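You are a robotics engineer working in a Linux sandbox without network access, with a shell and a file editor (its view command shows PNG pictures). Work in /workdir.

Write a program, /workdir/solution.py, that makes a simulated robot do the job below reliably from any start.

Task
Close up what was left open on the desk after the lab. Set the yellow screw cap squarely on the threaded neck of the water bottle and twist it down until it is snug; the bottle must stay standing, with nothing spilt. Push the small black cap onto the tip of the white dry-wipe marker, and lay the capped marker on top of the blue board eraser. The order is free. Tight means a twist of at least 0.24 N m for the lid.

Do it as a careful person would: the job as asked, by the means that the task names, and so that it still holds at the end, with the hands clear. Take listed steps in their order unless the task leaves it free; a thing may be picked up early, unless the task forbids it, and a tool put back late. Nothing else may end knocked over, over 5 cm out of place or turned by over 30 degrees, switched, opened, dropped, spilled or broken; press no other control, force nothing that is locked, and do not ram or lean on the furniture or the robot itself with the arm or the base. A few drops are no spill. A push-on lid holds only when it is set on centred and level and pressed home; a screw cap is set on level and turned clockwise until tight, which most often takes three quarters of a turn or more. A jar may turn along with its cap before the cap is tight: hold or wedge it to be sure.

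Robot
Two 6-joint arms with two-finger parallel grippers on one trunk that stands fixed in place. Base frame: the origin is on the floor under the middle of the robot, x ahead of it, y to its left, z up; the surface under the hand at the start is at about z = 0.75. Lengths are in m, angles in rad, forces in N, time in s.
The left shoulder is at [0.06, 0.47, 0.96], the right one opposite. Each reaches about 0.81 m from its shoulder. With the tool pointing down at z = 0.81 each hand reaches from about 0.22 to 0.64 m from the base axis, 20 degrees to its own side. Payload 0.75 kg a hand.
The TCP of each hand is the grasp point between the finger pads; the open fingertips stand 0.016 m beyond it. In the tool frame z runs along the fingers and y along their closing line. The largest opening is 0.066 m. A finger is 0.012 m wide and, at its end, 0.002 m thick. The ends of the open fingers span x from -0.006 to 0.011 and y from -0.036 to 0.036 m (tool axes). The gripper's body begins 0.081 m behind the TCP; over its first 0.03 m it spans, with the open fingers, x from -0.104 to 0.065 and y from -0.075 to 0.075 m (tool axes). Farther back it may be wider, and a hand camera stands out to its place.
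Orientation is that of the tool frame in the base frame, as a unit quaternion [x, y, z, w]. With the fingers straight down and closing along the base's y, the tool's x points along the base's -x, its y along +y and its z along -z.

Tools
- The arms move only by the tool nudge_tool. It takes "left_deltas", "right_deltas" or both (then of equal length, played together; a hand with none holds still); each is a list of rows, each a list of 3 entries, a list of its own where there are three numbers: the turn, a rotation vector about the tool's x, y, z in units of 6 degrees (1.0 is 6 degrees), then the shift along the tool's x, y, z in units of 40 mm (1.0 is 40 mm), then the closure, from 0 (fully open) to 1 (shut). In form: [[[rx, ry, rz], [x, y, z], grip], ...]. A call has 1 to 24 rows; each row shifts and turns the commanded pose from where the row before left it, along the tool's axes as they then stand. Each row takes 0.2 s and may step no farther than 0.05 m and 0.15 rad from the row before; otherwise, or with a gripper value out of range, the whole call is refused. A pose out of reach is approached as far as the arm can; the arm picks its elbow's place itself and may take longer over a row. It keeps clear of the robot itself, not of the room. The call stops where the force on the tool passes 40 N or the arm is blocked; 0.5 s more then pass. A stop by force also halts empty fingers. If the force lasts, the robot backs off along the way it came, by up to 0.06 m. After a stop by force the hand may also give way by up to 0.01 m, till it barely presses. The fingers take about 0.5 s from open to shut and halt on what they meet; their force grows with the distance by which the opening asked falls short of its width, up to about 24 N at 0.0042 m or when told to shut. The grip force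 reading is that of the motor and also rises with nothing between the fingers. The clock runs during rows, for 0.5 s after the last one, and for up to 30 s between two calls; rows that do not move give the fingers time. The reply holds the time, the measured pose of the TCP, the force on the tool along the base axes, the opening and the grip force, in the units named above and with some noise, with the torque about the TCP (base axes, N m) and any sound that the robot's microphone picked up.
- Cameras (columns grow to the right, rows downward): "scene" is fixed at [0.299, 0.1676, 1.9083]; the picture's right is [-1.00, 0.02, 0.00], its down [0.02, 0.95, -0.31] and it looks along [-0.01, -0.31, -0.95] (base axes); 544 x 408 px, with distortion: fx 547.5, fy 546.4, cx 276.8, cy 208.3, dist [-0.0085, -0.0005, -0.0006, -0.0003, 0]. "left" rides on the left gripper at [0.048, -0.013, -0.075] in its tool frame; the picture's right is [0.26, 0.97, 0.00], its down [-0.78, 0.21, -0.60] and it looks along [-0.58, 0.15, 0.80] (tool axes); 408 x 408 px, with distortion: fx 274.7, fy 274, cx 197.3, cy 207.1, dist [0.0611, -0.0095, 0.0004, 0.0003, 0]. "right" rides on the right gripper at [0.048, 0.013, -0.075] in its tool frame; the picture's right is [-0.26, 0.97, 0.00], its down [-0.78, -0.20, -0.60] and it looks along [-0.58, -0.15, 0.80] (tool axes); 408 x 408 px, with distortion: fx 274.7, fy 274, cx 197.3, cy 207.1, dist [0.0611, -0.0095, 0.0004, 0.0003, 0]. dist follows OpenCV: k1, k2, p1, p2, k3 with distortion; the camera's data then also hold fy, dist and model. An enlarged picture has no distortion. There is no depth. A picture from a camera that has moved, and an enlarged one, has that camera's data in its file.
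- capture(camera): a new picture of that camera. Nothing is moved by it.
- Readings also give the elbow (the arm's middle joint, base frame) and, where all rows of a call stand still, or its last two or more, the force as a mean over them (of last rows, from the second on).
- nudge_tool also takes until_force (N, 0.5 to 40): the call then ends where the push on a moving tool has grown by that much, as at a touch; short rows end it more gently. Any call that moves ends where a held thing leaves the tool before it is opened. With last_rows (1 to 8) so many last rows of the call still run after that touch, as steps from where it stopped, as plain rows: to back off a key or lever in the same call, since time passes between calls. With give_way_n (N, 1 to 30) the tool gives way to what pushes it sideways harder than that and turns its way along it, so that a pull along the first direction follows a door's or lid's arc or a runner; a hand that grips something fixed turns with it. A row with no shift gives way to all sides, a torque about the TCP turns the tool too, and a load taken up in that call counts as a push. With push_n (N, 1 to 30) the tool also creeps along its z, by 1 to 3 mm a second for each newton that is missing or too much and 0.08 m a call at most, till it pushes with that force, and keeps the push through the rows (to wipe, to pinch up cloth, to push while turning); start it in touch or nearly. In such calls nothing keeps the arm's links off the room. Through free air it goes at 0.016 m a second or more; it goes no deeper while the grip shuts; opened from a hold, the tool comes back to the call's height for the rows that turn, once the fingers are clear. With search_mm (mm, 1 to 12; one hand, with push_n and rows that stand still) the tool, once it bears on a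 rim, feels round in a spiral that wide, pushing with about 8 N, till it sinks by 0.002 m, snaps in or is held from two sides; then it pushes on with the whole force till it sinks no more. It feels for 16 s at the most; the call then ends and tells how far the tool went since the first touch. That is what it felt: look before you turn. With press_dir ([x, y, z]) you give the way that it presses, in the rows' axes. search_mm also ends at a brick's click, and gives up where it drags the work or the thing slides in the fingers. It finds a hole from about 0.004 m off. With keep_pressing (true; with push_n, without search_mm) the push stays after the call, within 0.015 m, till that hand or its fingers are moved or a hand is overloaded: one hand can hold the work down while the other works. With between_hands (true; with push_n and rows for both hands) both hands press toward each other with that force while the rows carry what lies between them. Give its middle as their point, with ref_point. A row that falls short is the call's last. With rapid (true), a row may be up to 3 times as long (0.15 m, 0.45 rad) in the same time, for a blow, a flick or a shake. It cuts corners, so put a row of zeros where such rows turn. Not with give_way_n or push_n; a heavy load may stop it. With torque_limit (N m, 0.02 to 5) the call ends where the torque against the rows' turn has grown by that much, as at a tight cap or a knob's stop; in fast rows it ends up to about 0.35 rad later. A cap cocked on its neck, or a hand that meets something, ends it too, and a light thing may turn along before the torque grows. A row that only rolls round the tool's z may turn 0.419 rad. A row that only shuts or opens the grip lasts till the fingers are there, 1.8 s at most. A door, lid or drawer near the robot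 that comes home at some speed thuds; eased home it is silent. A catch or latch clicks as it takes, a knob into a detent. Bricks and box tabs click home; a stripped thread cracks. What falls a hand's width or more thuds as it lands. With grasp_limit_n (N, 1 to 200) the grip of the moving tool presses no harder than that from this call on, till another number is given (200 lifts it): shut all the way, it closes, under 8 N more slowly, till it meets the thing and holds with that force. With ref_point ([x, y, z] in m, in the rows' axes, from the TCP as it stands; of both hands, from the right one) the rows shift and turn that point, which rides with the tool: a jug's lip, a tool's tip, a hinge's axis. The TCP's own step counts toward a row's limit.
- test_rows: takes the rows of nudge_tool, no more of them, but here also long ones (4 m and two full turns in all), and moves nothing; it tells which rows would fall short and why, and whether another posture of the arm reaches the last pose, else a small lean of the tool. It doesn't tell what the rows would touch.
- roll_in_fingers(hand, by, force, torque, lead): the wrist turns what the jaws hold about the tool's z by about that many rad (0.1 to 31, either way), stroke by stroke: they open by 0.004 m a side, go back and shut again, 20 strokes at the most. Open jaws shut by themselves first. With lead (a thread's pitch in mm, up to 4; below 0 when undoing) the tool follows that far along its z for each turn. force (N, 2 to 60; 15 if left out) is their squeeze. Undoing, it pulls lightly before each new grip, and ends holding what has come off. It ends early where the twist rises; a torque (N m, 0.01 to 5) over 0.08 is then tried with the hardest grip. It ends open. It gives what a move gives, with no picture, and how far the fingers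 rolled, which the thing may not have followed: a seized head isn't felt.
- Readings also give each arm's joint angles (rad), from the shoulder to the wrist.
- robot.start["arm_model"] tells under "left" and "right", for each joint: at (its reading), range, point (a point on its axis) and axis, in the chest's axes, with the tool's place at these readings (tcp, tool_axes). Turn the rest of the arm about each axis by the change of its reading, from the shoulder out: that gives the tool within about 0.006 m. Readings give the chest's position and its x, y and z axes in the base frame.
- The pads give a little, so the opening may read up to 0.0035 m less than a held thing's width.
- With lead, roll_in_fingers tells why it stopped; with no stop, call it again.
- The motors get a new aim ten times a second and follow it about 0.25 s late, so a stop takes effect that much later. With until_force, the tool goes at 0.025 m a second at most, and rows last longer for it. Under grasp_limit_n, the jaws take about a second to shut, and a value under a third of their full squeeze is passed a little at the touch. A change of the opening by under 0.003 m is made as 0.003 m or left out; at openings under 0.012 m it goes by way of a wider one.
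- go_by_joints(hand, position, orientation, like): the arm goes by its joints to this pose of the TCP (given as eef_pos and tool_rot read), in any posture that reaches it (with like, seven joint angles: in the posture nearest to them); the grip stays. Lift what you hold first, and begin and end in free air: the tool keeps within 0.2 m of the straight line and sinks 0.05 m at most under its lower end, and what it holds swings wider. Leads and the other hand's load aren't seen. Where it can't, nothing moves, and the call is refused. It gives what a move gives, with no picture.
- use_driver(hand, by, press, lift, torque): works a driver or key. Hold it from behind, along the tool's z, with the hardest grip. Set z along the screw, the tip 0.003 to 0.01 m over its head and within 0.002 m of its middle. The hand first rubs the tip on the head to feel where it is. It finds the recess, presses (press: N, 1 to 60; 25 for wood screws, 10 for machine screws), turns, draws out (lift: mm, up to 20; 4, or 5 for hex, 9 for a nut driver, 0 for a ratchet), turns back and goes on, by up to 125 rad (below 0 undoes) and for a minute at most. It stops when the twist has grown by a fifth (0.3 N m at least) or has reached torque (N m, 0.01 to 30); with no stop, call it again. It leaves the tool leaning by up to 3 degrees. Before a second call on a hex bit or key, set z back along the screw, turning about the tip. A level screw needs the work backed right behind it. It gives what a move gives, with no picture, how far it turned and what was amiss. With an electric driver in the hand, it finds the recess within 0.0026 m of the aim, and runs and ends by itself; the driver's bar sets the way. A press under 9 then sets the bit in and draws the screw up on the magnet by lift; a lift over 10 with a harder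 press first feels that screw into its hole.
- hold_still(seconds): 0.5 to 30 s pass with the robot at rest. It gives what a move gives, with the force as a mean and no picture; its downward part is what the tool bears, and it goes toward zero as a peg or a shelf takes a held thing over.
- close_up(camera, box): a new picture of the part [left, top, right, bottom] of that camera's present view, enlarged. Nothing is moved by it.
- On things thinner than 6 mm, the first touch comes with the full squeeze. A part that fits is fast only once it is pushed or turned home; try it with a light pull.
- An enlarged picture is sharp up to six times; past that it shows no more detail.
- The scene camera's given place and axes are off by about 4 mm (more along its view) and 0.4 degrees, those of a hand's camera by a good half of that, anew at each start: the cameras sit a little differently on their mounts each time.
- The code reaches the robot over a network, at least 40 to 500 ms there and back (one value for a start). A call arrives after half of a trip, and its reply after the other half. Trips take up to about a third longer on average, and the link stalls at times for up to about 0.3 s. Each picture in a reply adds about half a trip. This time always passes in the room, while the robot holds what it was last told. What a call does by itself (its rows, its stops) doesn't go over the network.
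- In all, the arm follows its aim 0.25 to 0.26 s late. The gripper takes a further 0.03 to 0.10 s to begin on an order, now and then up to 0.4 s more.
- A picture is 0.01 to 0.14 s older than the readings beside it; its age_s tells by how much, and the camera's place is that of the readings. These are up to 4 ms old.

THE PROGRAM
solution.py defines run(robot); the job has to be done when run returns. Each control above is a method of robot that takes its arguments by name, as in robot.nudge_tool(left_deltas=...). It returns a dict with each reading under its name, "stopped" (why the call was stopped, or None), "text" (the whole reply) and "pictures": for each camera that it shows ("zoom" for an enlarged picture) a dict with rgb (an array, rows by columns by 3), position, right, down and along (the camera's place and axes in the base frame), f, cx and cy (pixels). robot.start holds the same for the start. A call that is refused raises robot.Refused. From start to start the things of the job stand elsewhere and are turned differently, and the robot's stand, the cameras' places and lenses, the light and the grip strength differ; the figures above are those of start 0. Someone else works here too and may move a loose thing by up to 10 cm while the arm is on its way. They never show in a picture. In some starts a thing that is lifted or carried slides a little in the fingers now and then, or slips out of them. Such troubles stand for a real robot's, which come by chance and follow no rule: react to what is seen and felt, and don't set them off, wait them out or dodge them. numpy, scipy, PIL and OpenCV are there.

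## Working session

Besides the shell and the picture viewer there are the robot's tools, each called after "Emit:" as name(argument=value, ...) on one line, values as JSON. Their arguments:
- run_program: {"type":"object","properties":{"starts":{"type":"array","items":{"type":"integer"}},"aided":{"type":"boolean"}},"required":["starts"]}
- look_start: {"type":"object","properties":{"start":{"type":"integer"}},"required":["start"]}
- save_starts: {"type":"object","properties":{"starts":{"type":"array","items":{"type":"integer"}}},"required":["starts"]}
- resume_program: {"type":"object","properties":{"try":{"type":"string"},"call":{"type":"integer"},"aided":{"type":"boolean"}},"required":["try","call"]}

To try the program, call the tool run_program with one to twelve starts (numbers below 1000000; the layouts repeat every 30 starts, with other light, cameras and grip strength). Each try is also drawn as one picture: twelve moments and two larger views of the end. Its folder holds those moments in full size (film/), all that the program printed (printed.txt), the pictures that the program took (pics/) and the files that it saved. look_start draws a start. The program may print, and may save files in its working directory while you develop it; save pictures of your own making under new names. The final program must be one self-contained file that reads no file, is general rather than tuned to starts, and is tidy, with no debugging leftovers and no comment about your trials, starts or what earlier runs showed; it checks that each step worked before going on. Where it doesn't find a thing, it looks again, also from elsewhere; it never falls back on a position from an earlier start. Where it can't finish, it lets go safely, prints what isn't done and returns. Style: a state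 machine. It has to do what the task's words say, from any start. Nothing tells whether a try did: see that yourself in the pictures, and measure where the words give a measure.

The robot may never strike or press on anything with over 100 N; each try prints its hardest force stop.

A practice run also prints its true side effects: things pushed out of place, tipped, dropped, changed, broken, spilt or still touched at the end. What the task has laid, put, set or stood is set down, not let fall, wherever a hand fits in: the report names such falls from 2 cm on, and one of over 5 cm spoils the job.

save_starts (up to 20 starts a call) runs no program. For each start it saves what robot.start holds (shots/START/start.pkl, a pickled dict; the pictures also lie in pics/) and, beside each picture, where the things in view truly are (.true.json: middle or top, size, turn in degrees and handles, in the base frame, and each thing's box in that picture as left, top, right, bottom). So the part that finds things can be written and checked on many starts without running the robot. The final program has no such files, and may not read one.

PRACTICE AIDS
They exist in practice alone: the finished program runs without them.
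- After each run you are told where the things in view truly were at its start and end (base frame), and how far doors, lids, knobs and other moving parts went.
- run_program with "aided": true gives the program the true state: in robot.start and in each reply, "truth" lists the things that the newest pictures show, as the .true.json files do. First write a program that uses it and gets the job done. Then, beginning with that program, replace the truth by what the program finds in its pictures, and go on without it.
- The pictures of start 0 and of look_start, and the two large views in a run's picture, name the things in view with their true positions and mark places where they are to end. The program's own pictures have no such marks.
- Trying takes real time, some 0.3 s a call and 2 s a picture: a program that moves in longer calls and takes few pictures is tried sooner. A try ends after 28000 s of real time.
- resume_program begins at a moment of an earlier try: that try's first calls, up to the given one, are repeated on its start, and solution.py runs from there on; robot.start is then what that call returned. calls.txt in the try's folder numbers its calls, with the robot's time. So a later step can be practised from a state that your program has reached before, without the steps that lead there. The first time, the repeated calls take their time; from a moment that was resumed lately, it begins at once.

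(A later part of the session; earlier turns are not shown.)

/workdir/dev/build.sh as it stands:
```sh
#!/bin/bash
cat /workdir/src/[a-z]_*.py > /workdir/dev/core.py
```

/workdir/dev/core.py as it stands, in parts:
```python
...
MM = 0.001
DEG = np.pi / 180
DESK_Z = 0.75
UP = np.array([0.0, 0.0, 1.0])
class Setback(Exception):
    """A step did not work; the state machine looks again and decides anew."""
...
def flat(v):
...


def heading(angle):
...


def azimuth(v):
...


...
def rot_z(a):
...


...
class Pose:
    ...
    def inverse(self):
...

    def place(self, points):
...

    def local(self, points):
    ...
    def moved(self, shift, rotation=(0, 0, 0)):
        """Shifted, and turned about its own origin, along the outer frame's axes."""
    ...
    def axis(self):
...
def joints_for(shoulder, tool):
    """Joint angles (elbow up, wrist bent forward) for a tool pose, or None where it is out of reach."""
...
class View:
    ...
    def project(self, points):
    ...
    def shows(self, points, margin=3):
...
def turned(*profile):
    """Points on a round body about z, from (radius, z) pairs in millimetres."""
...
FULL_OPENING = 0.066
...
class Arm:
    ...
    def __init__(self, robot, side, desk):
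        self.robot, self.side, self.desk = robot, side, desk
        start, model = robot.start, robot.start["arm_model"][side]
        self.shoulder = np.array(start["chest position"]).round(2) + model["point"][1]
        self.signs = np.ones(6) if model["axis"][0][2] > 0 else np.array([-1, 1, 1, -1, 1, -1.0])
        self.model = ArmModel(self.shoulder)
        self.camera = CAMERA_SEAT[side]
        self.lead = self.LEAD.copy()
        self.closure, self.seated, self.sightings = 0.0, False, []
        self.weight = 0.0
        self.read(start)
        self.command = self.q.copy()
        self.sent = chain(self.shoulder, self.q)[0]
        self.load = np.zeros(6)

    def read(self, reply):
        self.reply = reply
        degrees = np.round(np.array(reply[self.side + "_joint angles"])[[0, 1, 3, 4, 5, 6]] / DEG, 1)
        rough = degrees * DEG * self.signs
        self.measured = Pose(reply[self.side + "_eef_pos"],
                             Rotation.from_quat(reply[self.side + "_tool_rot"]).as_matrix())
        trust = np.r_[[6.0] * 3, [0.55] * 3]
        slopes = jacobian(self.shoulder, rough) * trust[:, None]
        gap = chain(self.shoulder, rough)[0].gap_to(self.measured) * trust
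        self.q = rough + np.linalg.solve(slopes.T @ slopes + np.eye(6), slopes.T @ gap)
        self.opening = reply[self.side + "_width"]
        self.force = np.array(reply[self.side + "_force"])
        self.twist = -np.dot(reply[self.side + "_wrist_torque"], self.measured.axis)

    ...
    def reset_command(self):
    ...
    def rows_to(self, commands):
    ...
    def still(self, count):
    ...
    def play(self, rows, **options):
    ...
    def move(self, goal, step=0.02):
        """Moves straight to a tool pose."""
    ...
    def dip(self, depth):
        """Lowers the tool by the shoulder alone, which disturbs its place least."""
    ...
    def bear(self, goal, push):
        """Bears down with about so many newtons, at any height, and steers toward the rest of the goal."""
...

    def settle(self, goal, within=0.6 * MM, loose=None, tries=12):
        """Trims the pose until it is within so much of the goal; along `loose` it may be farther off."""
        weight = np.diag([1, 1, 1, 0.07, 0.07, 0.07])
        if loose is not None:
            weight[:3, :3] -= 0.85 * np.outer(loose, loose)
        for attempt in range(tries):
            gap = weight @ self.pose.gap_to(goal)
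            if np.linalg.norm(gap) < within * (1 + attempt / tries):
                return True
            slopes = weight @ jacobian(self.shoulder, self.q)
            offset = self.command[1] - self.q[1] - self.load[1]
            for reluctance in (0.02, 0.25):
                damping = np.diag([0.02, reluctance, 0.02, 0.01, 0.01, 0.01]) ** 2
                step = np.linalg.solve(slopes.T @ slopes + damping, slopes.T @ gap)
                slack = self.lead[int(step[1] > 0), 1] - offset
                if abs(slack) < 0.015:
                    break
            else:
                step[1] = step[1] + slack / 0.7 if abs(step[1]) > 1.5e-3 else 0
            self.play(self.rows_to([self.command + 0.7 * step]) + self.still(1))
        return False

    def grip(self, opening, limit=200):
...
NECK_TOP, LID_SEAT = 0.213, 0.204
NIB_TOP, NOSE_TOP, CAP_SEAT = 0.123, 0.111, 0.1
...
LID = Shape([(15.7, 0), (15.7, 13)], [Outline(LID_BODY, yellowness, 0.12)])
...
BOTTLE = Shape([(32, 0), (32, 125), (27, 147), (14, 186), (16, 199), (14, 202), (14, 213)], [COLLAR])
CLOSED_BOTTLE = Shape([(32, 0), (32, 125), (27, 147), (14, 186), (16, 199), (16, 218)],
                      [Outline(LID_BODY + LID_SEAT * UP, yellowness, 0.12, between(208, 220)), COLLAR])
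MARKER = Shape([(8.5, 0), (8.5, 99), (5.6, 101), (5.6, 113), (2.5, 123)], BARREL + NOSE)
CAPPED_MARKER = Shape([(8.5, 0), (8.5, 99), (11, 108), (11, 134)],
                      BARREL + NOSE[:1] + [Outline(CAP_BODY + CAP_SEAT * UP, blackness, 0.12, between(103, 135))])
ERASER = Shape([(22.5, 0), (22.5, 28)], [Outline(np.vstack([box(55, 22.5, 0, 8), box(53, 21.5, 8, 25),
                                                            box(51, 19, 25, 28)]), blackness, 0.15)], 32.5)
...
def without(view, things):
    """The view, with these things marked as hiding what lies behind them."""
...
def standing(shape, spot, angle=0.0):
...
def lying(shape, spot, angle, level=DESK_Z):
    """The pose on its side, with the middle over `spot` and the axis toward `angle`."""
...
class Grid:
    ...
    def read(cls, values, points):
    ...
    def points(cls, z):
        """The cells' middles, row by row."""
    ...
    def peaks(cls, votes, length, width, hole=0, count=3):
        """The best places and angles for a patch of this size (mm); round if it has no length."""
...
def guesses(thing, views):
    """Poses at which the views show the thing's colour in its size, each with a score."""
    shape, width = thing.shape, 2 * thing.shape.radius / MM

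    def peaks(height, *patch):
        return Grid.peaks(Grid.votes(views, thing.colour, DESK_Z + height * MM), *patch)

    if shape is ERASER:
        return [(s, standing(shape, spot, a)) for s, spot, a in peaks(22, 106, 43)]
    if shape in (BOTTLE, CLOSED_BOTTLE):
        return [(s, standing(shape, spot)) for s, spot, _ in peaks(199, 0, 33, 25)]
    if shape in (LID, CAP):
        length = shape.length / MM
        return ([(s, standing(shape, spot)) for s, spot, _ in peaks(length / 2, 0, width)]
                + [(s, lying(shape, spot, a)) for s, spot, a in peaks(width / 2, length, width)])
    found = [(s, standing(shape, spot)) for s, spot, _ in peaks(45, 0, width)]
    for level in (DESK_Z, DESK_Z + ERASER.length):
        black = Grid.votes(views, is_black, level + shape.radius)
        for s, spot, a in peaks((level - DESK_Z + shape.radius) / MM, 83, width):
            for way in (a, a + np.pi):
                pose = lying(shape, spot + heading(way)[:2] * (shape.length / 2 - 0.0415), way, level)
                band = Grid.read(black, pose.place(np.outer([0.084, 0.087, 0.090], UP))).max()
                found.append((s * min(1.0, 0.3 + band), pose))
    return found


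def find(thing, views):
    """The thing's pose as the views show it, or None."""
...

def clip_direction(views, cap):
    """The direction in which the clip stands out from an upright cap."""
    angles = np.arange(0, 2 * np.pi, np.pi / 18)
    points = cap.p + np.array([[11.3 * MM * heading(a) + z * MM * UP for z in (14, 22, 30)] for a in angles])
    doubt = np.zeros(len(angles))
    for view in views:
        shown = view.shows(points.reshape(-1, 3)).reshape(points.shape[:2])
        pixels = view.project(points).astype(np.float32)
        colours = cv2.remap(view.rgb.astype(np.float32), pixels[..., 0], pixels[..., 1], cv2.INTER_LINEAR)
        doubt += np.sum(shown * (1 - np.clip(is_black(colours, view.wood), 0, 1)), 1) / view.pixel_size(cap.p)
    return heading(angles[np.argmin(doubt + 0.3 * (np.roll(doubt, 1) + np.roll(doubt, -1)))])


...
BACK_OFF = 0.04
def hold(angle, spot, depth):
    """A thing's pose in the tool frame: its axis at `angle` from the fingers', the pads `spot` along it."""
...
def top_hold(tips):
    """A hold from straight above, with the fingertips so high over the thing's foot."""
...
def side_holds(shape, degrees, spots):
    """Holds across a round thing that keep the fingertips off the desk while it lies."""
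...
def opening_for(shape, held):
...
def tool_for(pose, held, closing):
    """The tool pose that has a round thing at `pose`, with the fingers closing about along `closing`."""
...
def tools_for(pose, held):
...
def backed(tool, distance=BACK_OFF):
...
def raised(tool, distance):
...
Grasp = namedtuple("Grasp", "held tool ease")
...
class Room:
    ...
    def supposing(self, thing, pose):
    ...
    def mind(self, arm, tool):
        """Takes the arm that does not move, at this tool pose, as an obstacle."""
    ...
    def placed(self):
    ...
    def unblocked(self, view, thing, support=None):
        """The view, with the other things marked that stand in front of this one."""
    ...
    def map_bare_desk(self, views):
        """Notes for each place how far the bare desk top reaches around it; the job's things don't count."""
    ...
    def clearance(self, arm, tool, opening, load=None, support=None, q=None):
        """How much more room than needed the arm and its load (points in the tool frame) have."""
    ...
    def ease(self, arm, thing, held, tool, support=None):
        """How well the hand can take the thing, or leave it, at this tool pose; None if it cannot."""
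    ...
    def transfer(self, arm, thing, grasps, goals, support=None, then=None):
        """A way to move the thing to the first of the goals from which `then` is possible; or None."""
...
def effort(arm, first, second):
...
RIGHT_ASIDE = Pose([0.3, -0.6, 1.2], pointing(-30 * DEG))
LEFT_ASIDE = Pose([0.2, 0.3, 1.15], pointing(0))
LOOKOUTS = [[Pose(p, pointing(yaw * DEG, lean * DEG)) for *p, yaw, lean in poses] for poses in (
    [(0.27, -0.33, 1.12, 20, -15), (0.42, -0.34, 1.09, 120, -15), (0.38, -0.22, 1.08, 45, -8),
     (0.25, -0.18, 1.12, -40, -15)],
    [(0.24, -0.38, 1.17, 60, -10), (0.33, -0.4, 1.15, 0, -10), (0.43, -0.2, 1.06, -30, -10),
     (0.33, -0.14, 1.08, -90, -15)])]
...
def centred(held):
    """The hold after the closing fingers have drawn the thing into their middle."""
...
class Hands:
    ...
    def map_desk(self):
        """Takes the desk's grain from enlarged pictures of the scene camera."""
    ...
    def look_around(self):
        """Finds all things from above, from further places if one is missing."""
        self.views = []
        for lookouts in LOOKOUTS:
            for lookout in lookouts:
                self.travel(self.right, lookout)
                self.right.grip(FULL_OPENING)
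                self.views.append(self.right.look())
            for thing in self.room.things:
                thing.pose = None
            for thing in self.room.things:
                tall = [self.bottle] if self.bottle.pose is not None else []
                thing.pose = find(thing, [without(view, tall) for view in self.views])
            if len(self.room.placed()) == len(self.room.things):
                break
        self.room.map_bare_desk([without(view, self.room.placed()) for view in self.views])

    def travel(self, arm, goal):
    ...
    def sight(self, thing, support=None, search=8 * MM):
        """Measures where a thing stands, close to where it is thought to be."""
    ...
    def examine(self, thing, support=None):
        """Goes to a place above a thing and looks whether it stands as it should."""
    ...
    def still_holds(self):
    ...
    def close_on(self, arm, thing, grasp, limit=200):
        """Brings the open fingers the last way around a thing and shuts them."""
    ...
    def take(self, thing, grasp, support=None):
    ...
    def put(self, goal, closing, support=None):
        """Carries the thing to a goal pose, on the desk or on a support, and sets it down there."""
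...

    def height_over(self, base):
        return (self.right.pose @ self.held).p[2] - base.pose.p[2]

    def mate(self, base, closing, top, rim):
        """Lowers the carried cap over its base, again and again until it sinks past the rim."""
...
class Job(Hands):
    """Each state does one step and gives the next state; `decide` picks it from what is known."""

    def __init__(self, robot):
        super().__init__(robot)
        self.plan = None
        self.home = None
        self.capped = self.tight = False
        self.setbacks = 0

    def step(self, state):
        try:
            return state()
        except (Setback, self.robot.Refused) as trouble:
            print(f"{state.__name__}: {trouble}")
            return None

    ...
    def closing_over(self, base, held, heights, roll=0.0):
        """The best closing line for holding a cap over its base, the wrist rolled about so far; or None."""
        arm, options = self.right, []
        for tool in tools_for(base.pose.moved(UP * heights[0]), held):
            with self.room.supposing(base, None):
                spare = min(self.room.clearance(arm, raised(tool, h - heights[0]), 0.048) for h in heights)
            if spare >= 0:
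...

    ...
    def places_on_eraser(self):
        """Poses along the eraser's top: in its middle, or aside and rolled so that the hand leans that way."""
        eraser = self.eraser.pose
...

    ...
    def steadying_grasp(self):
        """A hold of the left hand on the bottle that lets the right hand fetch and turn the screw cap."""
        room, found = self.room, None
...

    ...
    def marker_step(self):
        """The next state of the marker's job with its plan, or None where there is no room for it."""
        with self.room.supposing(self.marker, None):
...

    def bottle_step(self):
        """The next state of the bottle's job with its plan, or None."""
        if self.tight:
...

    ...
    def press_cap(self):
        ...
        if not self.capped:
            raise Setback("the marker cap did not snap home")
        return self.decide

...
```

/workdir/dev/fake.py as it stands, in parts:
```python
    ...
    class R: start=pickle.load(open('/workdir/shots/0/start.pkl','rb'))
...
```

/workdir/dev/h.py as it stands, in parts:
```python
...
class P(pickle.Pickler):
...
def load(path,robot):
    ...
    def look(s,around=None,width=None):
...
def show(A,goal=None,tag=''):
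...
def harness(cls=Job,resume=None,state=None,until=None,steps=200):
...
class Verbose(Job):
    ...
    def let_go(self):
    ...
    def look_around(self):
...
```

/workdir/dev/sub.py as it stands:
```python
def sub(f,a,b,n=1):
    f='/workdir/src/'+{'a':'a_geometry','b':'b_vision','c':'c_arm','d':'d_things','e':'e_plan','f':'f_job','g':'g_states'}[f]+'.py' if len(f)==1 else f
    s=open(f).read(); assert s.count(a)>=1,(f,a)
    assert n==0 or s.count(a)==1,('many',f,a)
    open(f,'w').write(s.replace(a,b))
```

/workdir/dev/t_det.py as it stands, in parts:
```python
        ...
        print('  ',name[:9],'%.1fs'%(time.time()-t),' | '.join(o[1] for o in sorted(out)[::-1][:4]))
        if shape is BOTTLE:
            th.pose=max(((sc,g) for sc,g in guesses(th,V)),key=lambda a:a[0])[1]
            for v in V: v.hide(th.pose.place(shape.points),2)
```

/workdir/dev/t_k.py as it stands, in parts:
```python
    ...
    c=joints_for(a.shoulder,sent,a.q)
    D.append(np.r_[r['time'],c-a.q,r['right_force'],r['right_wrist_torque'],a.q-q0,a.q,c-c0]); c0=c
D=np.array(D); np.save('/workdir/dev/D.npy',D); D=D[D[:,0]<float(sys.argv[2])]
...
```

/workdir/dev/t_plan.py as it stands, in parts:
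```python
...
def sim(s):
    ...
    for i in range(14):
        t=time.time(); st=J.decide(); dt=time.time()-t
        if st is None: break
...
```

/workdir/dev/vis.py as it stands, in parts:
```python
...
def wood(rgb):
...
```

```bash
cd /workdir/dev; python - <<'E'
import pickle
L=pickle.load(open('../runs/016_start0/log.pkl','rb'))
for n,k,r in L:
    if 'snap' in r['text']: print(repr(r['heard']), r['right_mean force'], r['right_force'])
from sub import sub
sub('c',"""        self.weight = 0.0
        self.read(start)""","""        self.weight, self.heard = 0.0, ""
        self.read(start)""")
sub('c',"""        self.reply = reply
""","""        self.reply = reply
        self.heard += str(reply.get("heard", ""))
""")
sub('c',"""    def settle(self,""","""    def relax(self):
        \"\"\"Takes the strain out of the joints, so that the hand stays where it is when it lets go.\"\"\"
        self.load = np.zeros(6)
        self.play(self.rows_to([self.q + self.lead.mean(0)]) + self.still(1))

    def settle(self,""")
sub('d',"""    if shape in (BOTTLE, CLOSED_BOTTLE):
        return [(s, standing(shape, spot)) for s, spot, _ in peaks(199, 0, 33, 25)]
""","""    if shape is BOTTLE:
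        return [(s, standing(shape, spot)) for s, spot, _ in peaks(199, 0, 33, 25)]
    if shape is CLOSED_BOTTLE:
        return [(s, standing(shape, spot)) for s, spot, _ in peaks(211, 0, 32)]
""")
sub('d',"""def clip_direction(views, cap):""","""def coverage(views, colour, points):
    \"\"\"The share of the points' images that have the colour.\"\"\"
    shares = []
    for view in views:
        column, row = np.round(view.project(points[view.shows(points)])).astype(int).T
        shares += list(np.clip(colour(view.rgb[row, column], view.wood), 0, 1))
    return np.mean(shares) if shares else 0.0


def clip_direction(views, cap):""")
sub('f',"""            for thing in self.room.things:
                thing.pose = None
            for thing in self.room.things:
                tall = [self.bottle] if self.bottle.pose is not None else []
                thing.pose = find(thing, [without(view, tall) for view in self.views])
            if len(self.room.placed()) == len(self.room.things):
                break
        self.room.map_bare_desk([without(view, self.room.placed()) for view in self.views])
""","""            self.find_things()
            if not self.missing():
                break
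        self.room.map_bare_desk([without(view, self.room.placed()) for view in self.views])

    def find_things(self):
        bottle, marker, views = self.bottle, self.marker, self.views
        bottle.shape = CLOSED_BOTTLE
        bottle.pose = find(bottle, views)
        if bottle.pose is None or coverage(views, is_yellow, bottle.pose.place(turned((6, 216)))) < 0.6:
            bottle.shape = BOTTLE
            bottle.pose = find(bottle, views)
        views = [without(view, [] if bottle.pose is None else [bottle]) for view in views]
        self.eraser.pose = find(self.eraser, views)
        marker.pose = find(marker, views)
        if marker.pose is not None:
            capped = coverage(views, is_black, marker.pose.place(turned((3, 106)))) > 0.5
            marker.shape = CAPPED_MARKER if capped else MARKER
        self.lid.pose = find(self.lid, views) if bottle.shape is BOTTLE else None
        self.cap.pose = find(self.cap, views) if marker.shape is MARKER else None

    def missing(self):
        put_on = {self.lid: self.bottle.shape is CLOSED_BOTTLE, self.cap: self.marker.shape is CAPPED_MARKER}
        return [thing for thing in self.room.things if thing.pose is None and not put_on.get(thing)]
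""")
E
cat > ../src/g_states.py <<'E'
# ------------------------------------------------------------- state machine

LID_HOLD, CAP_HOLD, NECK_HOLD = top_hold(3 * MM), top_hold(12 * MM), top_hold(0.193)
TURNING_HOLD = top_hold(LID_SEAT + 3 * MM)
PRESS_HOLD, PRESS_OPENING = top_hold(CAPPED_MARKER.length), 8 * MM
STEADY_HOLD = hold(98 * DEG, 0.152, 2 * MM)
LEVEL_HOLDS = side_holds(MARKER, (90, 75, 105, 65, 115, 57, 123, -90, -75, -105, -65, -115, -57, -123), (0.062, 0.04))
RAISING_HOLDS = side_holds(MARKER, (-135, -130, -125), (0.046,))
LOWERING_HOLDS = side_holds(MARKER, (125, 130, 135), (0.058,))
BETWEEN_HANDS = np.array([0.38, -0.14])
WRIST_UNWOUND, WRIST_WOUND = -2.7, 2.8
SNUG, TIGHT = 0.3, 0.48
MOST_SETBACKS, MOST_STEPS = 12, 150


def first_possible(options):
    for state, planner in options:
        plan = planner()
        if plan:
            return state, plan
    return None


class Job(Hands):
    """Each state does one step and gives the next state; `decide` picks it from what is known."""

    def __init__(self, robot):
        super().__init__(robot)
        self.plan = self.home = self.clip = None
        self.capped = self.tight = self.inspected = False
        self.turned, self.setbacks = 0.0, 0

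    def step(self, state):
        try:
            return state()
        except (Setback, self.robot.Refused) as trouble:
            print(f"{state.__name__}: {trouble}")
            self.setbacks += 1
            for arm in (self.right, self.left):
                if isinstance(trouble, self.robot.Refused):
                    arm.reset_command()
            if state == self.finish:
                return None
            return self.recover if self.setbacks <= MOST_SETBACKS else self.finish

    # What is done, and what can be done next

    def marker_is_laid(self):
        if not self.capped or self.marker.pose is None or self.eraser.pose is None or self.marker.upright:
            return False
        x, y, z = np.abs(self.eraser.pose.local(self.marker.middle))
        return x < 0.03 and y < 0.015 and z > ERASER.length

    def bottle_is_home(self):
        return self.bottle.pose is not None and np.linalg.norm(self.bottle.pose.p - self.home.p) < 0.04

    def left_to_do(self):
        parts = {"the marker's cap is not pressed home": self.capped,
                 "the marker does not lie on the eraser": self.marker_is_laid(),
                 "the bottle's cap is not tight": self.tight,
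                 "the bottle is not back in its place": self.home is None or self.bottle_is_home()}
        return [text for text, done in parts.items() if not done]

    def within_reach(self, spots):
        return [spot for spot in spots if 0.3 < np.linalg.norm(flat(spot - self.right.shoulder)) < 0.53]

    def cap_grasps(self):
        return self.room.grasps(self.right, self.cap, [CAP_HOLD],
                                allowed=lambda tool: abs(tool.R[:, 1] @ self.clip) < 0.55)

    def closing_over(self, base, held, heights, roll=0.0):
        """The best closing line for holding a cap over its base, the wrist rolled about so far; or None."""
        arm, options = self.right, []
        for tool in tools_for(base.pose.moved(UP * heights[0]), held):
            with self.room.supposing(base, None):
                spare = min(self.room.clearance(arm, raised(tool, h - heights[0]), 0.048) for h in heights)
            if spare >= 0:
                options.append((min(spare, 0.015) - 0.01 * abs(joints_for(arm.shoulder, tool)[5] - roll), tool))
        return max(options, key=lambda option: option[0])[1].R[:, 1] if options else None

    def closing_over_marker(self):
        return self.closing_over(self.marker, CAP_HOLD, (CAP_SEAT, NIB_TOP + 0.03))

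    def closing_over_bottle(self):
        return self.closing_over(self.bottle, LID_HOLD, (LID_SEAT, NECK_TOP + 0.03), WRIST_UNWOUND)

    def cap_is_free(self):
        return self.cap.pose is None or bool(self.cap_grasps())

    def lid_is_free(self):
        return self.lid.pose is None or bool(self.room.grasps(self.right, self.lid, [LID_HOLD]))

    def can_be_capped(self):
        return self.closing_over_marker() is not None and self.cap_is_free()

    def plan_standing(self):
        marker = self.marker
        grasps = [] if marker.upright else self.room.grasps(self.right, marker, RAISING_HOLDS)
        spots = self.within_reach(self.room.spots(marker, 0.05, 0.12, marker.middle)) if grasps else []
        return self.room.transfer(self.right, marker, grasps, [standing(MARKER, spot) for spot in spots[:60:2]],
                                  then=self.can_be_capped)

    def plan_laying(self, then):
        marker = self.marker
        grasps = self.room.grasps(self.right, marker, LOWERING_HOLDS if marker.upright else LEVEL_HOLDS)
        spots = self.within_reach(self.room.spots(marker, 0.07, 0.12, marker.middle))
        goals = [lying(marker.shape, spot, a) for spot in spots[:42:3] for a in np.arange(0, 2 * np.pi, np.pi / 8)]
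        return self.room.transfer(self.right, marker, grasps, goals, then=then)

    def places_on_eraser(self):
        """Poses along the eraser's top: in its middle, or aside and rolled so that the hand leans that way."""
        eraser = self.eraser.pose
        poses = [lying(CAPPED_MARKER, eraser.p, azimuth(way * eraser.R[:, 0]), DESK_Z + ERASER.length) for way in (1, -1)]
        return [pose @ Pose([side * aside * MM, 0, 0], rot_z(-side * roll * DEG))
                for aside, roll in ((0, 0), (4, 0), (7, 0), (7, 8), (7, 15), (7, 22))
                for pose in poses for side in ((1, -1) if aside else (1,))]

    def eraser_is_free(self):
        for goal in self.places_on_eraser():
            if any(self.room.ease(self.right, self.marker, held, tool, self.eraser) is not None
                   for held in LEVEL_HOLDS for tool in tools_for(goal, held)):
                with self.room.supposing(self.marker, goal):
                    if self.lid_is_free():
                        return True
        return False

    def plan_onto_eraser(self):
        grasps = [] if self.marker.upright else self.room.grasps(self.right, self.marker, LEVEL_HOLDS)
        return self.room.transfer(self.right, self.marker, grasps, self.places_on_eraser(), self.eraser, self.lid_is_free)

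    def plan_bottle(self, spots, then=None):
        bottle = self.bottle
        return self.room.transfer(self.right, bottle, self.room.grasps(self.right, bottle, [NECK_HOLD]),
                                  [standing(bottle.shape, spot) for spot in spots], then=then)

    def steadying_grasp(self):
        """A hold of the left hand on the bottle that lets the right hand fetch and turn the screw cap."""
        room, found = self.room, None
        room.other_arm = None
        for grasp in room.grasps(self.left, self.bottle, [STEADY_HOLD])[:3]:
            if min(room.clearance(self.left, backed(grasp.tool, d), FULL_OPENING) for d in (0.07, 0.1)) > 0:
                room.mind(self.left, grasp.tool)
                if self.lid_is_free() and self.closing_over_bottle() is not None:
                    found = grasp
                    break
        room.mind(self.left, self.left.pose)
        return found

    def marker_step(self):
        """The next state of the marker's job with its plan, or None where there is no room for it."""
        with self.room.supposing(self.marker, None):
            if not (self.eraser_is_free() if self.capped else self.cap_is_free()):
                return None
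        if self.capped:
            return first_possible([(self.lay_on_eraser, self.plan_onto_eraser),
                                   (self.lay_down, lambda: self.plan_laying(self.plan_onto_eraser))])
        return first_possible([(self.press_cap if self.cap.pose is None else self.set_cap_on,
                                lambda: self.marker.upright and self.can_be_capped()),
                               (self.stand_up, self.plan_standing),
                               (self.lay_down, lambda: self.plan_laying(self.plan_standing))])

    def bottle_step(self):
        """The next state of the bottle's job with its plan, or None."""
        if self.tight:
            spots = [self.home.p + d * heading(a) for d in (0, 0.015, 0.03) for a in np.arange(6 if d else 1)]
            return first_possible([(self.shift_bottle, lambda: self.plan_bottle(spots))])
        spots = self.room.spots(self.bottle, 0.05, 0.06, BETWEEN_HANDS)
        return first_possible([(self.steady_bottle, self.steadying_grasp),
                               (self.shift_bottle, lambda: self.plan_bottle(spots[:120], self.steadying_grasp))])

    def room_making_step(self):
        """Sets the bottle aside where it is in the way of the marker's job."""
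        spots = self.room.spots(self.bottle, 0.05, 0.06, self.bottle.middle)
        return first_possible([(self.shift_bottle, lambda: self.plan_bottle(spots[:200:4], self.marker_step))])

    # States

    def start(self):
        self.left.move(LEFT_ASIDE, 0.04)
        self.travel(self.right, RIGHT_ASIDE)
        self.map_desk()
        return self.survey

    def survey(self):
        self.look_around()
        self.capped &= self.marker.shape is CAPPED_MARKER
        self.tight &= self.bottle.shape is CLOSED_BOTTLE
        if self.cap.pose is not None:
            self.clip = clip_direction([self.room.unblocked(view, self.cap) for view in self.views], self.cap.pose)
        self.inspected = True
        return self.decide

    def decide(self):
        if not self.left_to_do():
            return self.finish if self.inspected else self.survey
        missing, planners = self.missing(), []
        if not self.marker_is_laid() and not {self.marker, self.cap, self.eraser} & set(missing):
            planners = [self.marker_step] + [self.room_making_step] * (self.bottle not in missing)
        if not {self.bottle, self.lid} & set(missing) and not (self.tight and self.bottle_is_home()):
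            planners.insert(1 if self.capped and not self.tight else len(planners), self.bottle_step)
        self.room.mind(self.left, self.left.pose)
        for planner in planners:
            self.room.patience = 1500
            step = planner()
            if step:
                self.inspected, (state, self.plan) = False, step
                return state
        raise Setback(f"the {missing[0].name} was not found" if missing else "there is no room to go on")

    def carry_out(self):
        thing, grasp, goal, tool, support = self.plan
        self.take(thing, grasp)
        self.put(goal, tool.R[:, 1], support)

    def lay_down(self):
        self.carry_out()
        self.examine(self.plan.thing)
        return self.decide

    def stand_up(self):
        self.carry_out()
        self.examine(self.plan.thing)
        return self.decide

    def set_cap_on(self):
        arm, marker = self.right, self.marker
        closing, arm.heard = self.closing_over_marker(), ""
        self.take(self.cap, self.cap_grasps()[0])
        self.mate(marker, closing, NIB_TOP, NOSE_TOP)
        arm.dip(self.height_over(marker) - CAP_SEAT + MM)
        arm.bear(tool_for(marker.pose, self.held, closing), 0)
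        marker.shape = CAPPED_MARKER
        self.let_go()
        return self.press_cap

    def press_cap(self):
        """Presses on the cap's top with the fingertips, harder and harder until it snaps home."""
        arm, marker = self.right, self.marker
        if np.linalg.norm(flat(arm.pose.p - marker.pose.p)) > 0.015:
            self.travel(arm, backed(tool_for(marker.pose, PRESS_HOLD, self.closing_over_marker())))
        self.sight(marker)
        arm.grip(PRESS_OPENING)
        tool = tool_for(marker.pose, PRESS_HOLD, arm.pose.R[:, 1])
        arm.move(raised(tool, 5 * MM), 0.006)
        arm.settle(raised(tool, 4 * MM), 0.7 * MM, loose=UP)
        arm.dip(arm.pose.p[2] - tool.p[2] + MM)
        for push in range(3, 34, 3):
            arm.bear(tool, push)
            self.capped = "snap" in arm.heard
            if self.capped or arm.pose.p[2] < tool.p[2] - 6 * MM:
                break
        for share in (0.5, 0):
            arm.bear(tool, share * push)
        arm.move(raised(tool, 0.03), 0.008)
        arm.grip(FULL_OPENING)
        self.sight(marker)
        if not self.capped:
            raise Setback("the marker cap did not snap home")
        return self.decide

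    def lay_on_eraser(self):
        self.carry_out()
        self.sight(self.marker, self.eraser)
        return self.decide

    def shift_bottle(self):
        self.home = self.home or self.bottle.pose
        self.carry_out()
        self.sight(self.bottle)
        return self.decide

    def steady_bottle(self):
        arm, grasp = self.left, self.plan
        self.examine(self.bottle)
        self.home = self.home or self.bottle.pose
        for distance, height in ((0.1, 0.08), (0.1, 0), (BACK_OFF, 0)):
            tool = tool_for(self.bottle.pose, grasp.held, grasp.tool.R[:, 1])
            self.travel(arm, raised(backed(tool, distance), height))
            arm.look()
        if not arm.sightings:
            raise Setback("the left hand's camera did not find the desk")
        self.sight(self.bottle)
        self.close_on(arm, self.bottle, grasp)
        self.sight(self.bottle)
        self.room.mind(arm, arm.pose)
        return self.set_lid_on if self.bottle.shape is BOTTLE else self.grip_lid

    def set_lid_on(self):
        closing, grasps = self.closing_over_bottle(), self.room.grasps(self.right, self.lid, [LID_HOLD])
        if closing is None or not grasps:
            raise Setback("there is no room to set the screw cap on")
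        self.take(self.lid, grasps[0])
        self.mate(self.bottle, closing, NECK_TOP, NECK_TOP)
        self.bottle.shape, self.turned, self.carried = CLOSED_BOTTLE, 0.0, None
        return self.screw_lid

    def grip_lid(self):
        """Takes the screw cap on the bottle anew, with the wrist turned back."""
        arm, bottle, closing = self.right, self.bottle, self.closing_over_bottle()
        if closing is None:
            raise Setback("there is no room to turn the screw cap")
        grasp = Grasp(TURNING_HOLD, tool_for(bottle.pose, TURNING_HOLD, closing), 0)
        arm.grip(opening_for(LID, LID_HOLD))
        self.travel(arm, backed(grasp.tool))
        self.sight(bottle)
        self.close_on(arm, bottle, grasp)
        self.held, self.grip_width = centred(arm.pose.inverse() @ bottle.pose.moved(UP * LID_SEAT)), arm.opening
        return self.screw_lid

    def turn_lid(self, angle, push=0):
        """Turns the screw cap clockwise about the bottle's axis."""
        arm = self.right
        closing = rot_z(-angle - arm.command[5] + arm.q[5]) @ arm.pose.R[:, 1]
        arm.bear(tool_for(self.bottle.pose.moved(UP * LID_SEAT), self.held, closing), push)
        self.turned += angle
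        if not self.still_holds():
            raise Setback("the fingers have lost the screw cap")

    def screw_lid(self):
        """Turns in wide steps while the cap runs down and in small ones as the twist rises."""
        arm, last, twist, snug_since = self.right, 0.0, 0.0, None
        while twist < TIGHT and (snug_since is None or self.turned < snug_since + 60 * DEG):
            if arm.q[5] > WRIST_WOUND:
                self.release_lid()
                return self.grip_lid
            if self.turned > 720 * DEG:
                return self.lift_lid_off
            self.turn_lid(2.5 * DEG if twist > 0.15 or last > 0.2 else 10 * DEG, 3 if self.turned < 50 * DEG else 0)
            last, twist = arm.twist, (last + arm.twist) / 2
            snug_since = (snug_since or self.turned) if twist > SNUG else None
        if self.turned < 120 * DEG and self.height_over(self.bottle) > LID_SEAT + 2.5 * MM:
            return self.lift_lid_off
        self.tight = True
        arm.relax()
        self.release_bottle()
        self.release_lid()
        self.sight(self.bottle)
        self.park_left()
        return self.decide

    def lift_lid_off(self):
        """Turns a screw cap back that jams or does not take the thread, and lifts it for a new try."""
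        arm = self.right
        while self.turned > 0 and arm.q[5] > WRIST_UNWOUND:
            self.turn_lid(-10 * DEG)
        self.bottle.shape, self.carried = BOTTLE, self.lid
        arm.move(raised(arm.pose, 0.025), 0.005)
        raise Setback("the screw cap did not run down its thread")

    def release_lid(self):
        self.right.relax()
        self.right.grip(opening_for(LID, LID_HOLD))
        self.right.move(backed(self.right.pose), 0.01)

    def release_bottle(self):
        arm = self.left
        if arm.closure > 0:
            arm.relax()
            arm.grip(FULL_OPENING)
            arm.move(backed(arm.pose, 0.06), 0.01)

    def park_left(self):
        if np.linalg.norm(self.left.pose.p - LEFT_ASIDE.p) > 0.05:
            self.travel(self.left, LEFT_ASIDE)

    def clear_hands(self):
        """Sets down what the right hand still holds, and lets go with both hands."""
        arm = self.right
        if self.carried and self.still_holds():
            self.put_back()
        elif arm.closure == 1:
            self.carried, arm.weight = None, 0.0
            arm.relax()
            arm.grip(min(arm.opening + 0.016, FULL_OPENING))
            arm.move(backed(arm.pose, 0.03), 0.01)
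        self.release_bottle()
        self.park_left()

    def recover(self):
        self.clear_hands()
        return self.survey if self.desk.wood.any() else self.start

    def finish(self):
        for text in self.left_to_do():
            print("Not done:", text)
        self.clear_hands()
        self.travel(self.right, LOOKOUTS[0][0])
        return None


def run(robot):
    job = Job(robot)
    state = job.start
    for _ in range(MOST_STEPS):
        state = job.step(state)
        if state is None:
            return
    job.step(job.finish)
E
python - <<'E'
from sub import sub
sub('f',"""    def height_over(self, base):""","""    def put_back(self):
        \"\"\"Sets the carried thing down where it was taken, or at the nearest place where the hand can.\"\"\"
        arm, thing, origin = self.right, self.carried, self.taken_from
        goals = [origin]
        for spot in self.room.spots(thing, thing.shape.length / 2 + 0.02, 0, arm.pose.p)[:40:2]:
            goals += ([lying(thing.shape, spot, a) for a in np.arange(0, 2 * np.pi, np.pi / 4)]
                      if thing is self.marker else [Pose(origin.p + flat(spot - origin.p), origin.R)])
        for goal in goals:
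            tools = [tool for tool in tools_for(goal, self.held) if self.room.ease(arm, thing, self.held, tool) is not None]
            if tools:
                return self.put(goal, min(tools, key=lambda tool: effort(arm, arm.pose, tool)).R[:, 1])
        self.put(origin, arm.pose.R[:, 1])

    def height_over(self, base):""")
E
bash build.sh; sed -i 's/st=J.decide(); dt/st=J.decide(); st=None if st.__name__ in ("survey","finish") else st; dt/' t_plan.py; timeout 200 python t_plan.py 0 16 21 27
cat > ../solution.py <<'E'
import sys; sys.path.insert(0,'/workdir/dev')
from h import *
run=harness(Verbose)
E
cat > show.py <<'E'
"""compact view of a run's out.txt: show.py RUN [level]"""
import sys,re,glob
for run in sys.argv[1].split(','):
  for d in sorted(glob.glob(f'/workdir/runs/{run}*')):
    lvl=int(sys.argv[2]) if len(sys.argv)>2 else 0
    lo,hi=(int(sys.argv[3]),int(sys.argv[4])) if len(sys.argv)>4 else (0,1e9)
    L=open(d+'/out.txt').read().split('\n'); out=[]; call=0
    for l in L:
        m=re.match(r'== \w+ call (\d+)',l)
        if m: call=int(m[1])
        if not lo<=call<=hi: continue
        if lvl==0:
            if m: out.append(l.split()[1]+'@'+m[1])
            elif l and (not l.startswith(' ') or l.strip().startswith(('!','File'))): out.append('\n   ['+l.strip()+']')
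        else:
            if lvl==1 and re.match(r'\s+(look \d+ \w+ True|settle True)',l): continue
            out.append(re.sub(r'\s+',' ',l.strip()).replace('[ ','[')+'\n')
    print('##',d.split('/')[-1],[l for l in L if l.startswith('== end')][-1:] ); print((' ' if lvl==0 else '').join(out))
E
```

```text
'snap' [6.36, 3.49, 22.95] [6.8, 3.6, 23.6]
0 OK lay_down stand_up set_cap_o shift_bot[0.38, -0.14] lay_down lay_on_er steady_bolean82 az-90 q[ 1.2 -2.1  0.8 -0.8] shift_bot[0.32, -0.36] 1s
16 OK shift_bot[0.48, -0.29] lay_down stand_up set_cap_o lay_down lay_on_er shift_bot[0.43, -0.13] steady_bo lean82 az-30 q[1.2 2.  0.8 0.9] shift_bot[0.45, -0.28] 2s
21 OK lay_down stand_up set_cap_o shift_bot[0.38, -0.14] steady_bolean82 az-90 q[ 1.2 -2.1  0.8 -0.8] lay_down lay_on_er shift_bot[0.43, -0.29] 2s
27 OK shift_bot[0.35, -0.22] lay_down stand_up set_cap_o lay_down lay_on_er shift_bot[0.38, -0.14] steady_bolean82 az-90 q[ 1.2 -2.1  0.8 -0.8] shift_bot[0.37, -0.22] 1s
```

```bash
cd /workdir/dev; python - <<'E'
from sub import sub
sub('g',"""    def can_be_capped(self):""","""    def lid_can_be_freed(self):
        with self.room.supposing(self.bottle, None):
            return self.lid_is_free()

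    def can_be_capped(self):""")
sub('g',"""                    if self.lid_is_free():
                        return True""","""                    if self.lid_can_be_freed():
                        return True""")
sub('g',"""self.places_on_eraser(), self.eraser, self.lid_is_free)""","""self.places_on_eraser(), self.eraser,
                                  self.lid_can_be_freed)""")
E
bash build.sh; timeout 300 python t_plan.py | cut -c1-150 | sed 's/lay_down stand_up set_cap_o lay_down lay_on_er/M/' | cut -c1-70 | paste - - | column -t -s$'\t'
```

```text
bash: column: command not found
```

Emit:
run_program(starts=[0,1,2], aided=true)

```text
start 0: the program ran to its end; ended at 1335 s after 781 calls; force stops 0; side effects: none; picture: runs/019_start0/film.png
truly, at the start (base frame, m): dry-wipe marker middle [0.541, -0.073, 0.758], turned -45.0 degrees; board eraser middle [0.289, -0.225, 0.764], turned 99.0 degrees; water bottle middle [0.316, -0.365, 0.856], turned -38.0 degrees; microphone mute key middle [0.264, -0.539, 0.925], slid to -0.0 (shut 0.0, open 0.002); microphone head middle [0.264, -0.539, 0.87], turned to -0.0 degrees (shut 0.0, open 35.0); lid middle [0.241, -0.311, 0.756], turned -45.0 degrees
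truly, at the end (base frame, m): dry-wipe marker middle [0.542, -0.241, 0.759], turned 20.0 degrees; board eraser middle [0.289, -0.225, 0.764], turned 99.0 degrees; water bottle middle [0.316, -0.365, 0.856], turned -38.0 degrees; microphone mute key middle [0.264, -0.539, 0.925], slid to -0.0 (shut 0.0, open 0.002); microphone head middle [0.264, -0.539, 0.87], turned to -0.0 degrees (shut 0.0, open 35.0); lid middle [0.241, -0.311, 0.756], turned -45.0 degrees; kit leaflet middle [0.386, -0.442, 0.751], its own corners [[0.296, -0.453, 0.75], [0.366, -0.531, 0.751], [0.476, -0.432, 0.75], [0.406, -0.354, 0.75]], 100% lying open; desk microphone middle [0.264, -0.539, 0.8], turned -45.0 degrees; monitor screen middle [0.565, -0.657, 1.033], turned to -0.0 degrees (shut 0.0, open 15.0)
truly, parts that move: microphone mute key slides from 0 (shut) to 2 (open) mm: -0 at the start, -0 to -0 on the way, -0 at the end; microphone head turns from 0 (shut) to 35 (open) degrees: -0 at the start, -0 to -0 on the way, -0 at the end; monitor screen turns from 0 (shut) to 15 (open) degrees: -0 at the start, -0 to -0 on the way, -0 at the end; phone home key slides from 0 (shut) to 2 (open) mm: -0 at the start, -0 to -0 on the way, -0 at the end; top left desk drawer slides from 0 (shut) to 400 (open) mm: 0 at the start, 0 to 0 on the way, 0 at the end; middle left desk drawer slides from 0 (shut) to 400 (open) mm: 0 at the start, 0 to 0 on the way, 0 at the end; top right desk drawer slides from 0 (shut) to 400 (open) mm: 0 at the start, 0 to 0 on the way, 0 at the end

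start 1: the program ran to its end; ended at 1015 s after 715 calls; force stops 0; side effects: none; picture: runs/019_start1/film.png
truly, at the start (base frame, m): dry-wipe marker middle [0.541, -0.073, 0.758], turned -45.0 degrees; board eraser middle [0.41, -0.243, 0.764], turned 61.0 degrees; water bottle middle [0.307, -0.205, 0.856], turned -25.0 degrees; microphone mute key middle [0.264, -0.54, 0.925], slid to -0.0 (shut 0.0, open 0.002); monitor screen middle [0.565, -0.657, 1.033], turned to -0.0 degrees (shut 0.0, open 15.0); microphone head middle [0.264, -0.54, 0.87], turned to -0.0 degrees (shut 0.0, open 35.0); kit leaflet middle [0.386, -0.443, 0.751], its own corners [[0.296, -0.453, 0.75], [0.366, -0.531, 0.751], [0.476, -0.432, 0.75], [0.406, -0.354, 0.75]], 100% lying open; phone home key middle [0.503, -0.433, 0.761], slid to -0.0 (shut 0.0, open 0.002); microphone cord middle [0.398, -0.617, 0.781]; pen middle [0.534, -0.489, 0.765], turned -42.0 degrees; desk microphone middle [0.264, -0.54, 0.8], turned -45.0 degrees; mobile phone middle [0.55, -0.479, 0.755], turned -45.0 degrees; lid middle [0.24, -0.311, 0.756], turned -45.0 degrees; white bottle cap middle [0.301, -0.654, 0.76], turned -45.0 degrees; sticky note middle [0.728, -0.459, 0.866], turned -45.0 degrees; paper scrap middle [0.38, -0.663, 0.751], its own corners [[0.349, -0.644, 0.751], [0.374, -0.698, 0.751], [0.41, -0.681, 0.751], [0.385, -0.627, 0.75]], 100% lying open
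truly, at the end (base frame, m): dry-wipe marker middle [0.549, -0.276, 0.759], turned 27.0 degrees; board eraser middle [0.41, -0.243, 0.764], turned 61.0 degrees; water bottle middle [0.307, -0.205, 0.856], turned -25.0 degrees; microphone mute key middle [0.264, -0.54, 0.925], slid to -0.0 (shut 0.0, open 0.002); microphone head middle [0.264, -0.54, 0.87], turned to -0.0 degrees (shut 0.0, open 35.0); lid middle [0.24, -0.311, 0.756], turned -45.0 degrees; kit leaflet middle [0.386, -0.443, 0.751], its own corners [[0.296, -0.453, 0.75], [0.366, -0.531, 0.751], [0.476, -0.432, 0.75], [0.406, -0.354, 0.75]], 100% lying open; desk microphone middle [0.264, -0.54, 0.8], turned -45.0 degrees; monitor screen middle [0.565, -0.657, 1.033], turned to -0.0 degrees (shut 0.0, open 15.0)
truly, parts that move: microphone mute key slides from 0 (shut) to 2 (open) mm: -0 at the start, -0 to -0 on the way, -0 at the end; monitor screen turns from 0 (shut) to 15 (open) degrees: -0 at the start, -0 to -0 on the way, -0 at the end; microphone head turns from 0 (shut) to 35 (open) degrees: -0 at the start, -0 to -0 on the way, -0 at the end; phone home key slides from 0 (shut) to 2 (open) mm: -0 at the start, -0 to -0 on the way, -0 at the end; top left desk drawer slides from 0 (shut) to 400 (open) mm: 0 at the start, 0 to 0 on the way, 0 at the end; middle left desk drawer slides from 0 (shut) to 400 (open) mm: 0 at the start, 0 to 0 on the way, 0 at the end

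start 2: the program ran to its end; ended at 1288 s after 985 calls; force stops 0; side effects: none; picture: runs/019_start2/film.png
truly, at the start (base frame, m): dry-wipe marker middle [0.541, -0.073, 0.758], turned -45.0 degrees; board eraser middle [0.462, -0.255, 0.764], turned -98.0 degrees; water bottle middle [0.318, -0.365, 0.856], turned 115.0 degrees; microphone mute key middle [0.264, -0.54, 0.925], slid to -0.0 (shut 0.0, open 0.002); microphone head middle [0.264, -0.54, 0.87], turned to -0.0 degrees (shut 0.0, open 35.0); lid middle [0.24, -0.311, 0.756], turned -45.0 degrees; monitor screen middle [0.565, -0.657, 1.033], turned to -0.0 degrees (shut 0.0, open 15.0); kit leaflet middle [0.386, -0.443, 0.751], its own corners [[0.296, -0.453, 0.75], [0.366, -0.531, 0.751], [0.476, -0.432, 0.75], [0.406, -0.354, 0.75]], 100% lying open; desk microphone middle [0.264, -0.54, 0.8], turned -45.0 degrees
truly, at the end (base frame, m): dry-wipe marker middle [0.327, -0.172, 0.759], turned 172.0 degrees; board eraser middle [0.462, -0.255, 0.764], turned -98.0 degrees; water bottle middle [0.316, -0.367, 0.856], turned 108.0 degrees; lid middle [0.316, -0.367, 0.96], turned 57.0 degrees; microphone mute key middle [0.264, -0.54, 0.925], slid to -0.0 (shut 0.0, open 0.002); microphone head middle [0.264, -0.54, 0.87], turned to -0.0 degrees (shut 0.0, open 35.0); kit leaflet middle [0.386, -0.443, 0.751], its own corners [[0.296, -0.453, 0.75], [0.366, -0.531, 0.751], [0.476, -0.432, 0.75], [0.406, -0.354, 0.75]], 100% lying open; desk microphone middle [0.264, -0.54, 0.8], turned -45.0 degrees; marker cap middle [0.34, -0.118, 0.759], turned -11.0 degrees; monitor screen middle [0.565, -0.657, 1.033], turned to -0.0 degrees (shut 0.0, open 15.0)
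truly, parts that move: microphone mute key slides from 0 (shut) to 2 (open) mm: -0 at the start, -0 to -0 on the way, -0 at the end; microphone head turns from 0 (shut) to 35 (open) degrees: -0 at the start, -0 to -0 on the way, -0 at the end; monitor screen turns from 0 (shut) to 15 (open) degrees: -0 at the start, -0 to -0 on the way, -0 at the end; phone home key slides from 0 (shut) to 2 (open) mm: -0 at the start, -0 to -0 on the way, -0 at the end; top left desk drawer slides from 0 (shut) to 400 (open) mm: 0 at the start, 0 to 0 on the way, 0 at the end; middle left desk drawer slides from 0 (shut) to 400 (open) mm: 0 at the start, 0 to 0 on the way, 0 at the end; blue car rear right wheel turns from 0 (shut) to 360 (open) degrees: 2.1 at the start, 2.1 to 2.1 on the way, 2.1 at the end
```

```bash
cd /workdir; python dev/show.py 019
```

```text
## 019_start0 ['== end call 781 t 1334.2 real 1787']
start@0 survey@8 lay_down@16 stand_up@52 set_cap_on@89 press_cap@171 
   [! 182 None ['heard: snap']] lay_down@188 lay_on_eraser@233 
   [lay_on_eraser: the eraser is not where it was] recover@252 survey@264 lay_on_eraser@273 
   [lay_on_eraser: the eraser is not where it was] recover@294 survey@311 lay_on_eraser@320 
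   [lay_on_eraser: the eraser is not where it was] recover@336 survey@349 lay_on_eraser@358 
   [lay_on_eraser: the eraser is not where it was] recover@377 survey@391 lay_on_eraser@400 
   [lay_on_eraser: the eraser is not where it was] recover@416 survey@430 lay_on_eraser@439 
   [lay_on_eraser: the eraser is not where it was] recover@458 survey@472 lay_on_eraser@481 
   [lay_on_eraser: the eraser is not where it was] recover@501 survey@513 lay_on_eraser@522 
   [lay_on_eraser: the eraser is not where it was] recover@543 survey@555 lay_on_eraser@564 
   [lay_on_eraser: the eraser is not where it was] recover@585 survey@602 lay_on_eraser@611 
   [lay_on_eraser: the eraser is not where it was] recover@633 survey@646 lay_on_eraser@655 
   [lay_on_eraser: the eraser is not where it was] recover@673 survey@690 lay_on_eraser@699 
   [lay_on_eraser: the eraser is not where it was] recover@722 survey@738 lay_on_eraser@747 
   [lay_on_eraser: the eraser is not where it was] finish@767 
   [Not done: the marker does not lie on the eraser] 
   [Not done: the bottle's cap is not tight] end@781
## 019_start1 ['== end call 715 t 1015.2 real 1405']
start@0 survey@4 lay_down@12 stand_up@40 set_cap_on@73 press_cap@117 
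   [! 130 None ['heard: snap']] lay_down@136 lay_on_eraser@173 
   [lay_on_eraser: the eraser is not where it was] recover@191 survey@202 lay_on_eraser@211 
   [lay_on_eraser: the eraser is not where it was] recover@237 survey@249 lay_on_eraser@258 
   [lay_on_eraser: the eraser is not where it was] recover@274 survey@287 lay_on_eraser@296 
   [lay_on_eraser: the eraser is not where it was] recover@316 survey@331 lay_on_eraser@340 
   [lay_on_eraser: the eraser is not where it was] recover@363 survey@373 lay_on_eraser@382 
   [lay_on_eraser: the eraser is not where it was] recover@403 survey@417 lay_on_eraser@426 
   [lay_on_eraser: the eraser is not where it was] recover@446 survey@461 lay_on_eraser@470 
   [lay_on_eraser: the eraser is not where it was] recover@490 survey@500 lay_on_eraser@509 
   [lay_on_eraser: the eraser is not where it was] recover@528 survey@541 lay_on_eraser@550 
   [lay_on_eraser: the eraser is not where it was] recover@576 survey@588 lay_on_eraser@597 
   [lay_on_eraser: the eraser is not where it was] recover@623 survey@634 lay_on_eraser@643 
   [lay_on_eraser: the eraser is not where it was] recover@667 survey@677 lay_on_eraser@686 
   [lay_on_eraser: the eraser is not where it was] finish@704 
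   [Not done: the marker does not lie on the eraser] 
   [Not done: the bottle's cap is not tight] end@715
## 019_start2 ['== end call 985 t 1287.7 real 1855']
start@0 survey@8 lay_down@16 stand_up@53 set_cap_on@82 press_cap@322 
   [! 338 None ['heard: snap']] lay_down@344 
   [lay_down: the marker is not where it was] recover@348 survey@348 shift_bottle@365 
   [! 386 None ['heard: thud']] steady_bottle@404 set_lid_on@423 screw_lid@466 shift_bottle@512 
   [decide: the marker was not found] recover@544 survey@544 lay_on_eraser@553 
   [lay_on_eraser: the eraser is not where it was] recover@569 survey@582 lay_on_eraser@591 
   [lay_on_eraser: the eraser is not where it was] recover@613 survey@623 lay_on_eraser@632 
   [lay_on_eraser: the eraser is not where it was] recover@649 survey@663 lay_on_eraser@672 
   [lay_on_eraser: the eraser is not where it was] recover@689 survey@702 lay_on_eraser@711 
   [lay_on_eraser: the eraser is not where it was] recover@727 survey@736 lay_on_eraser@745 
   [lay_on_eraser: the eraser is not where it was] recover@769 survey@778 lay_on_eraser@787 
   [lay_on_eraser: the eraser is not where it was] recover@812 survey@822 lay_on_eraser@831 
   [lay_on_eraser: the eraser is not where it was] recover@847 survey@859 lay_on_eraser@868 
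   [lay_on_eraser: the eraser is not where it was] recover@892 survey@907 lay_on_eraser@916 
   [lay_on_eraser: the eraser is not where it was] recover@932 survey@941 lay_on_eraser@950 
   [lay_on_eraser: the eraser is not where it was] finish@972 
   [Not done: the marker does not lie on the eraser] end@985
```

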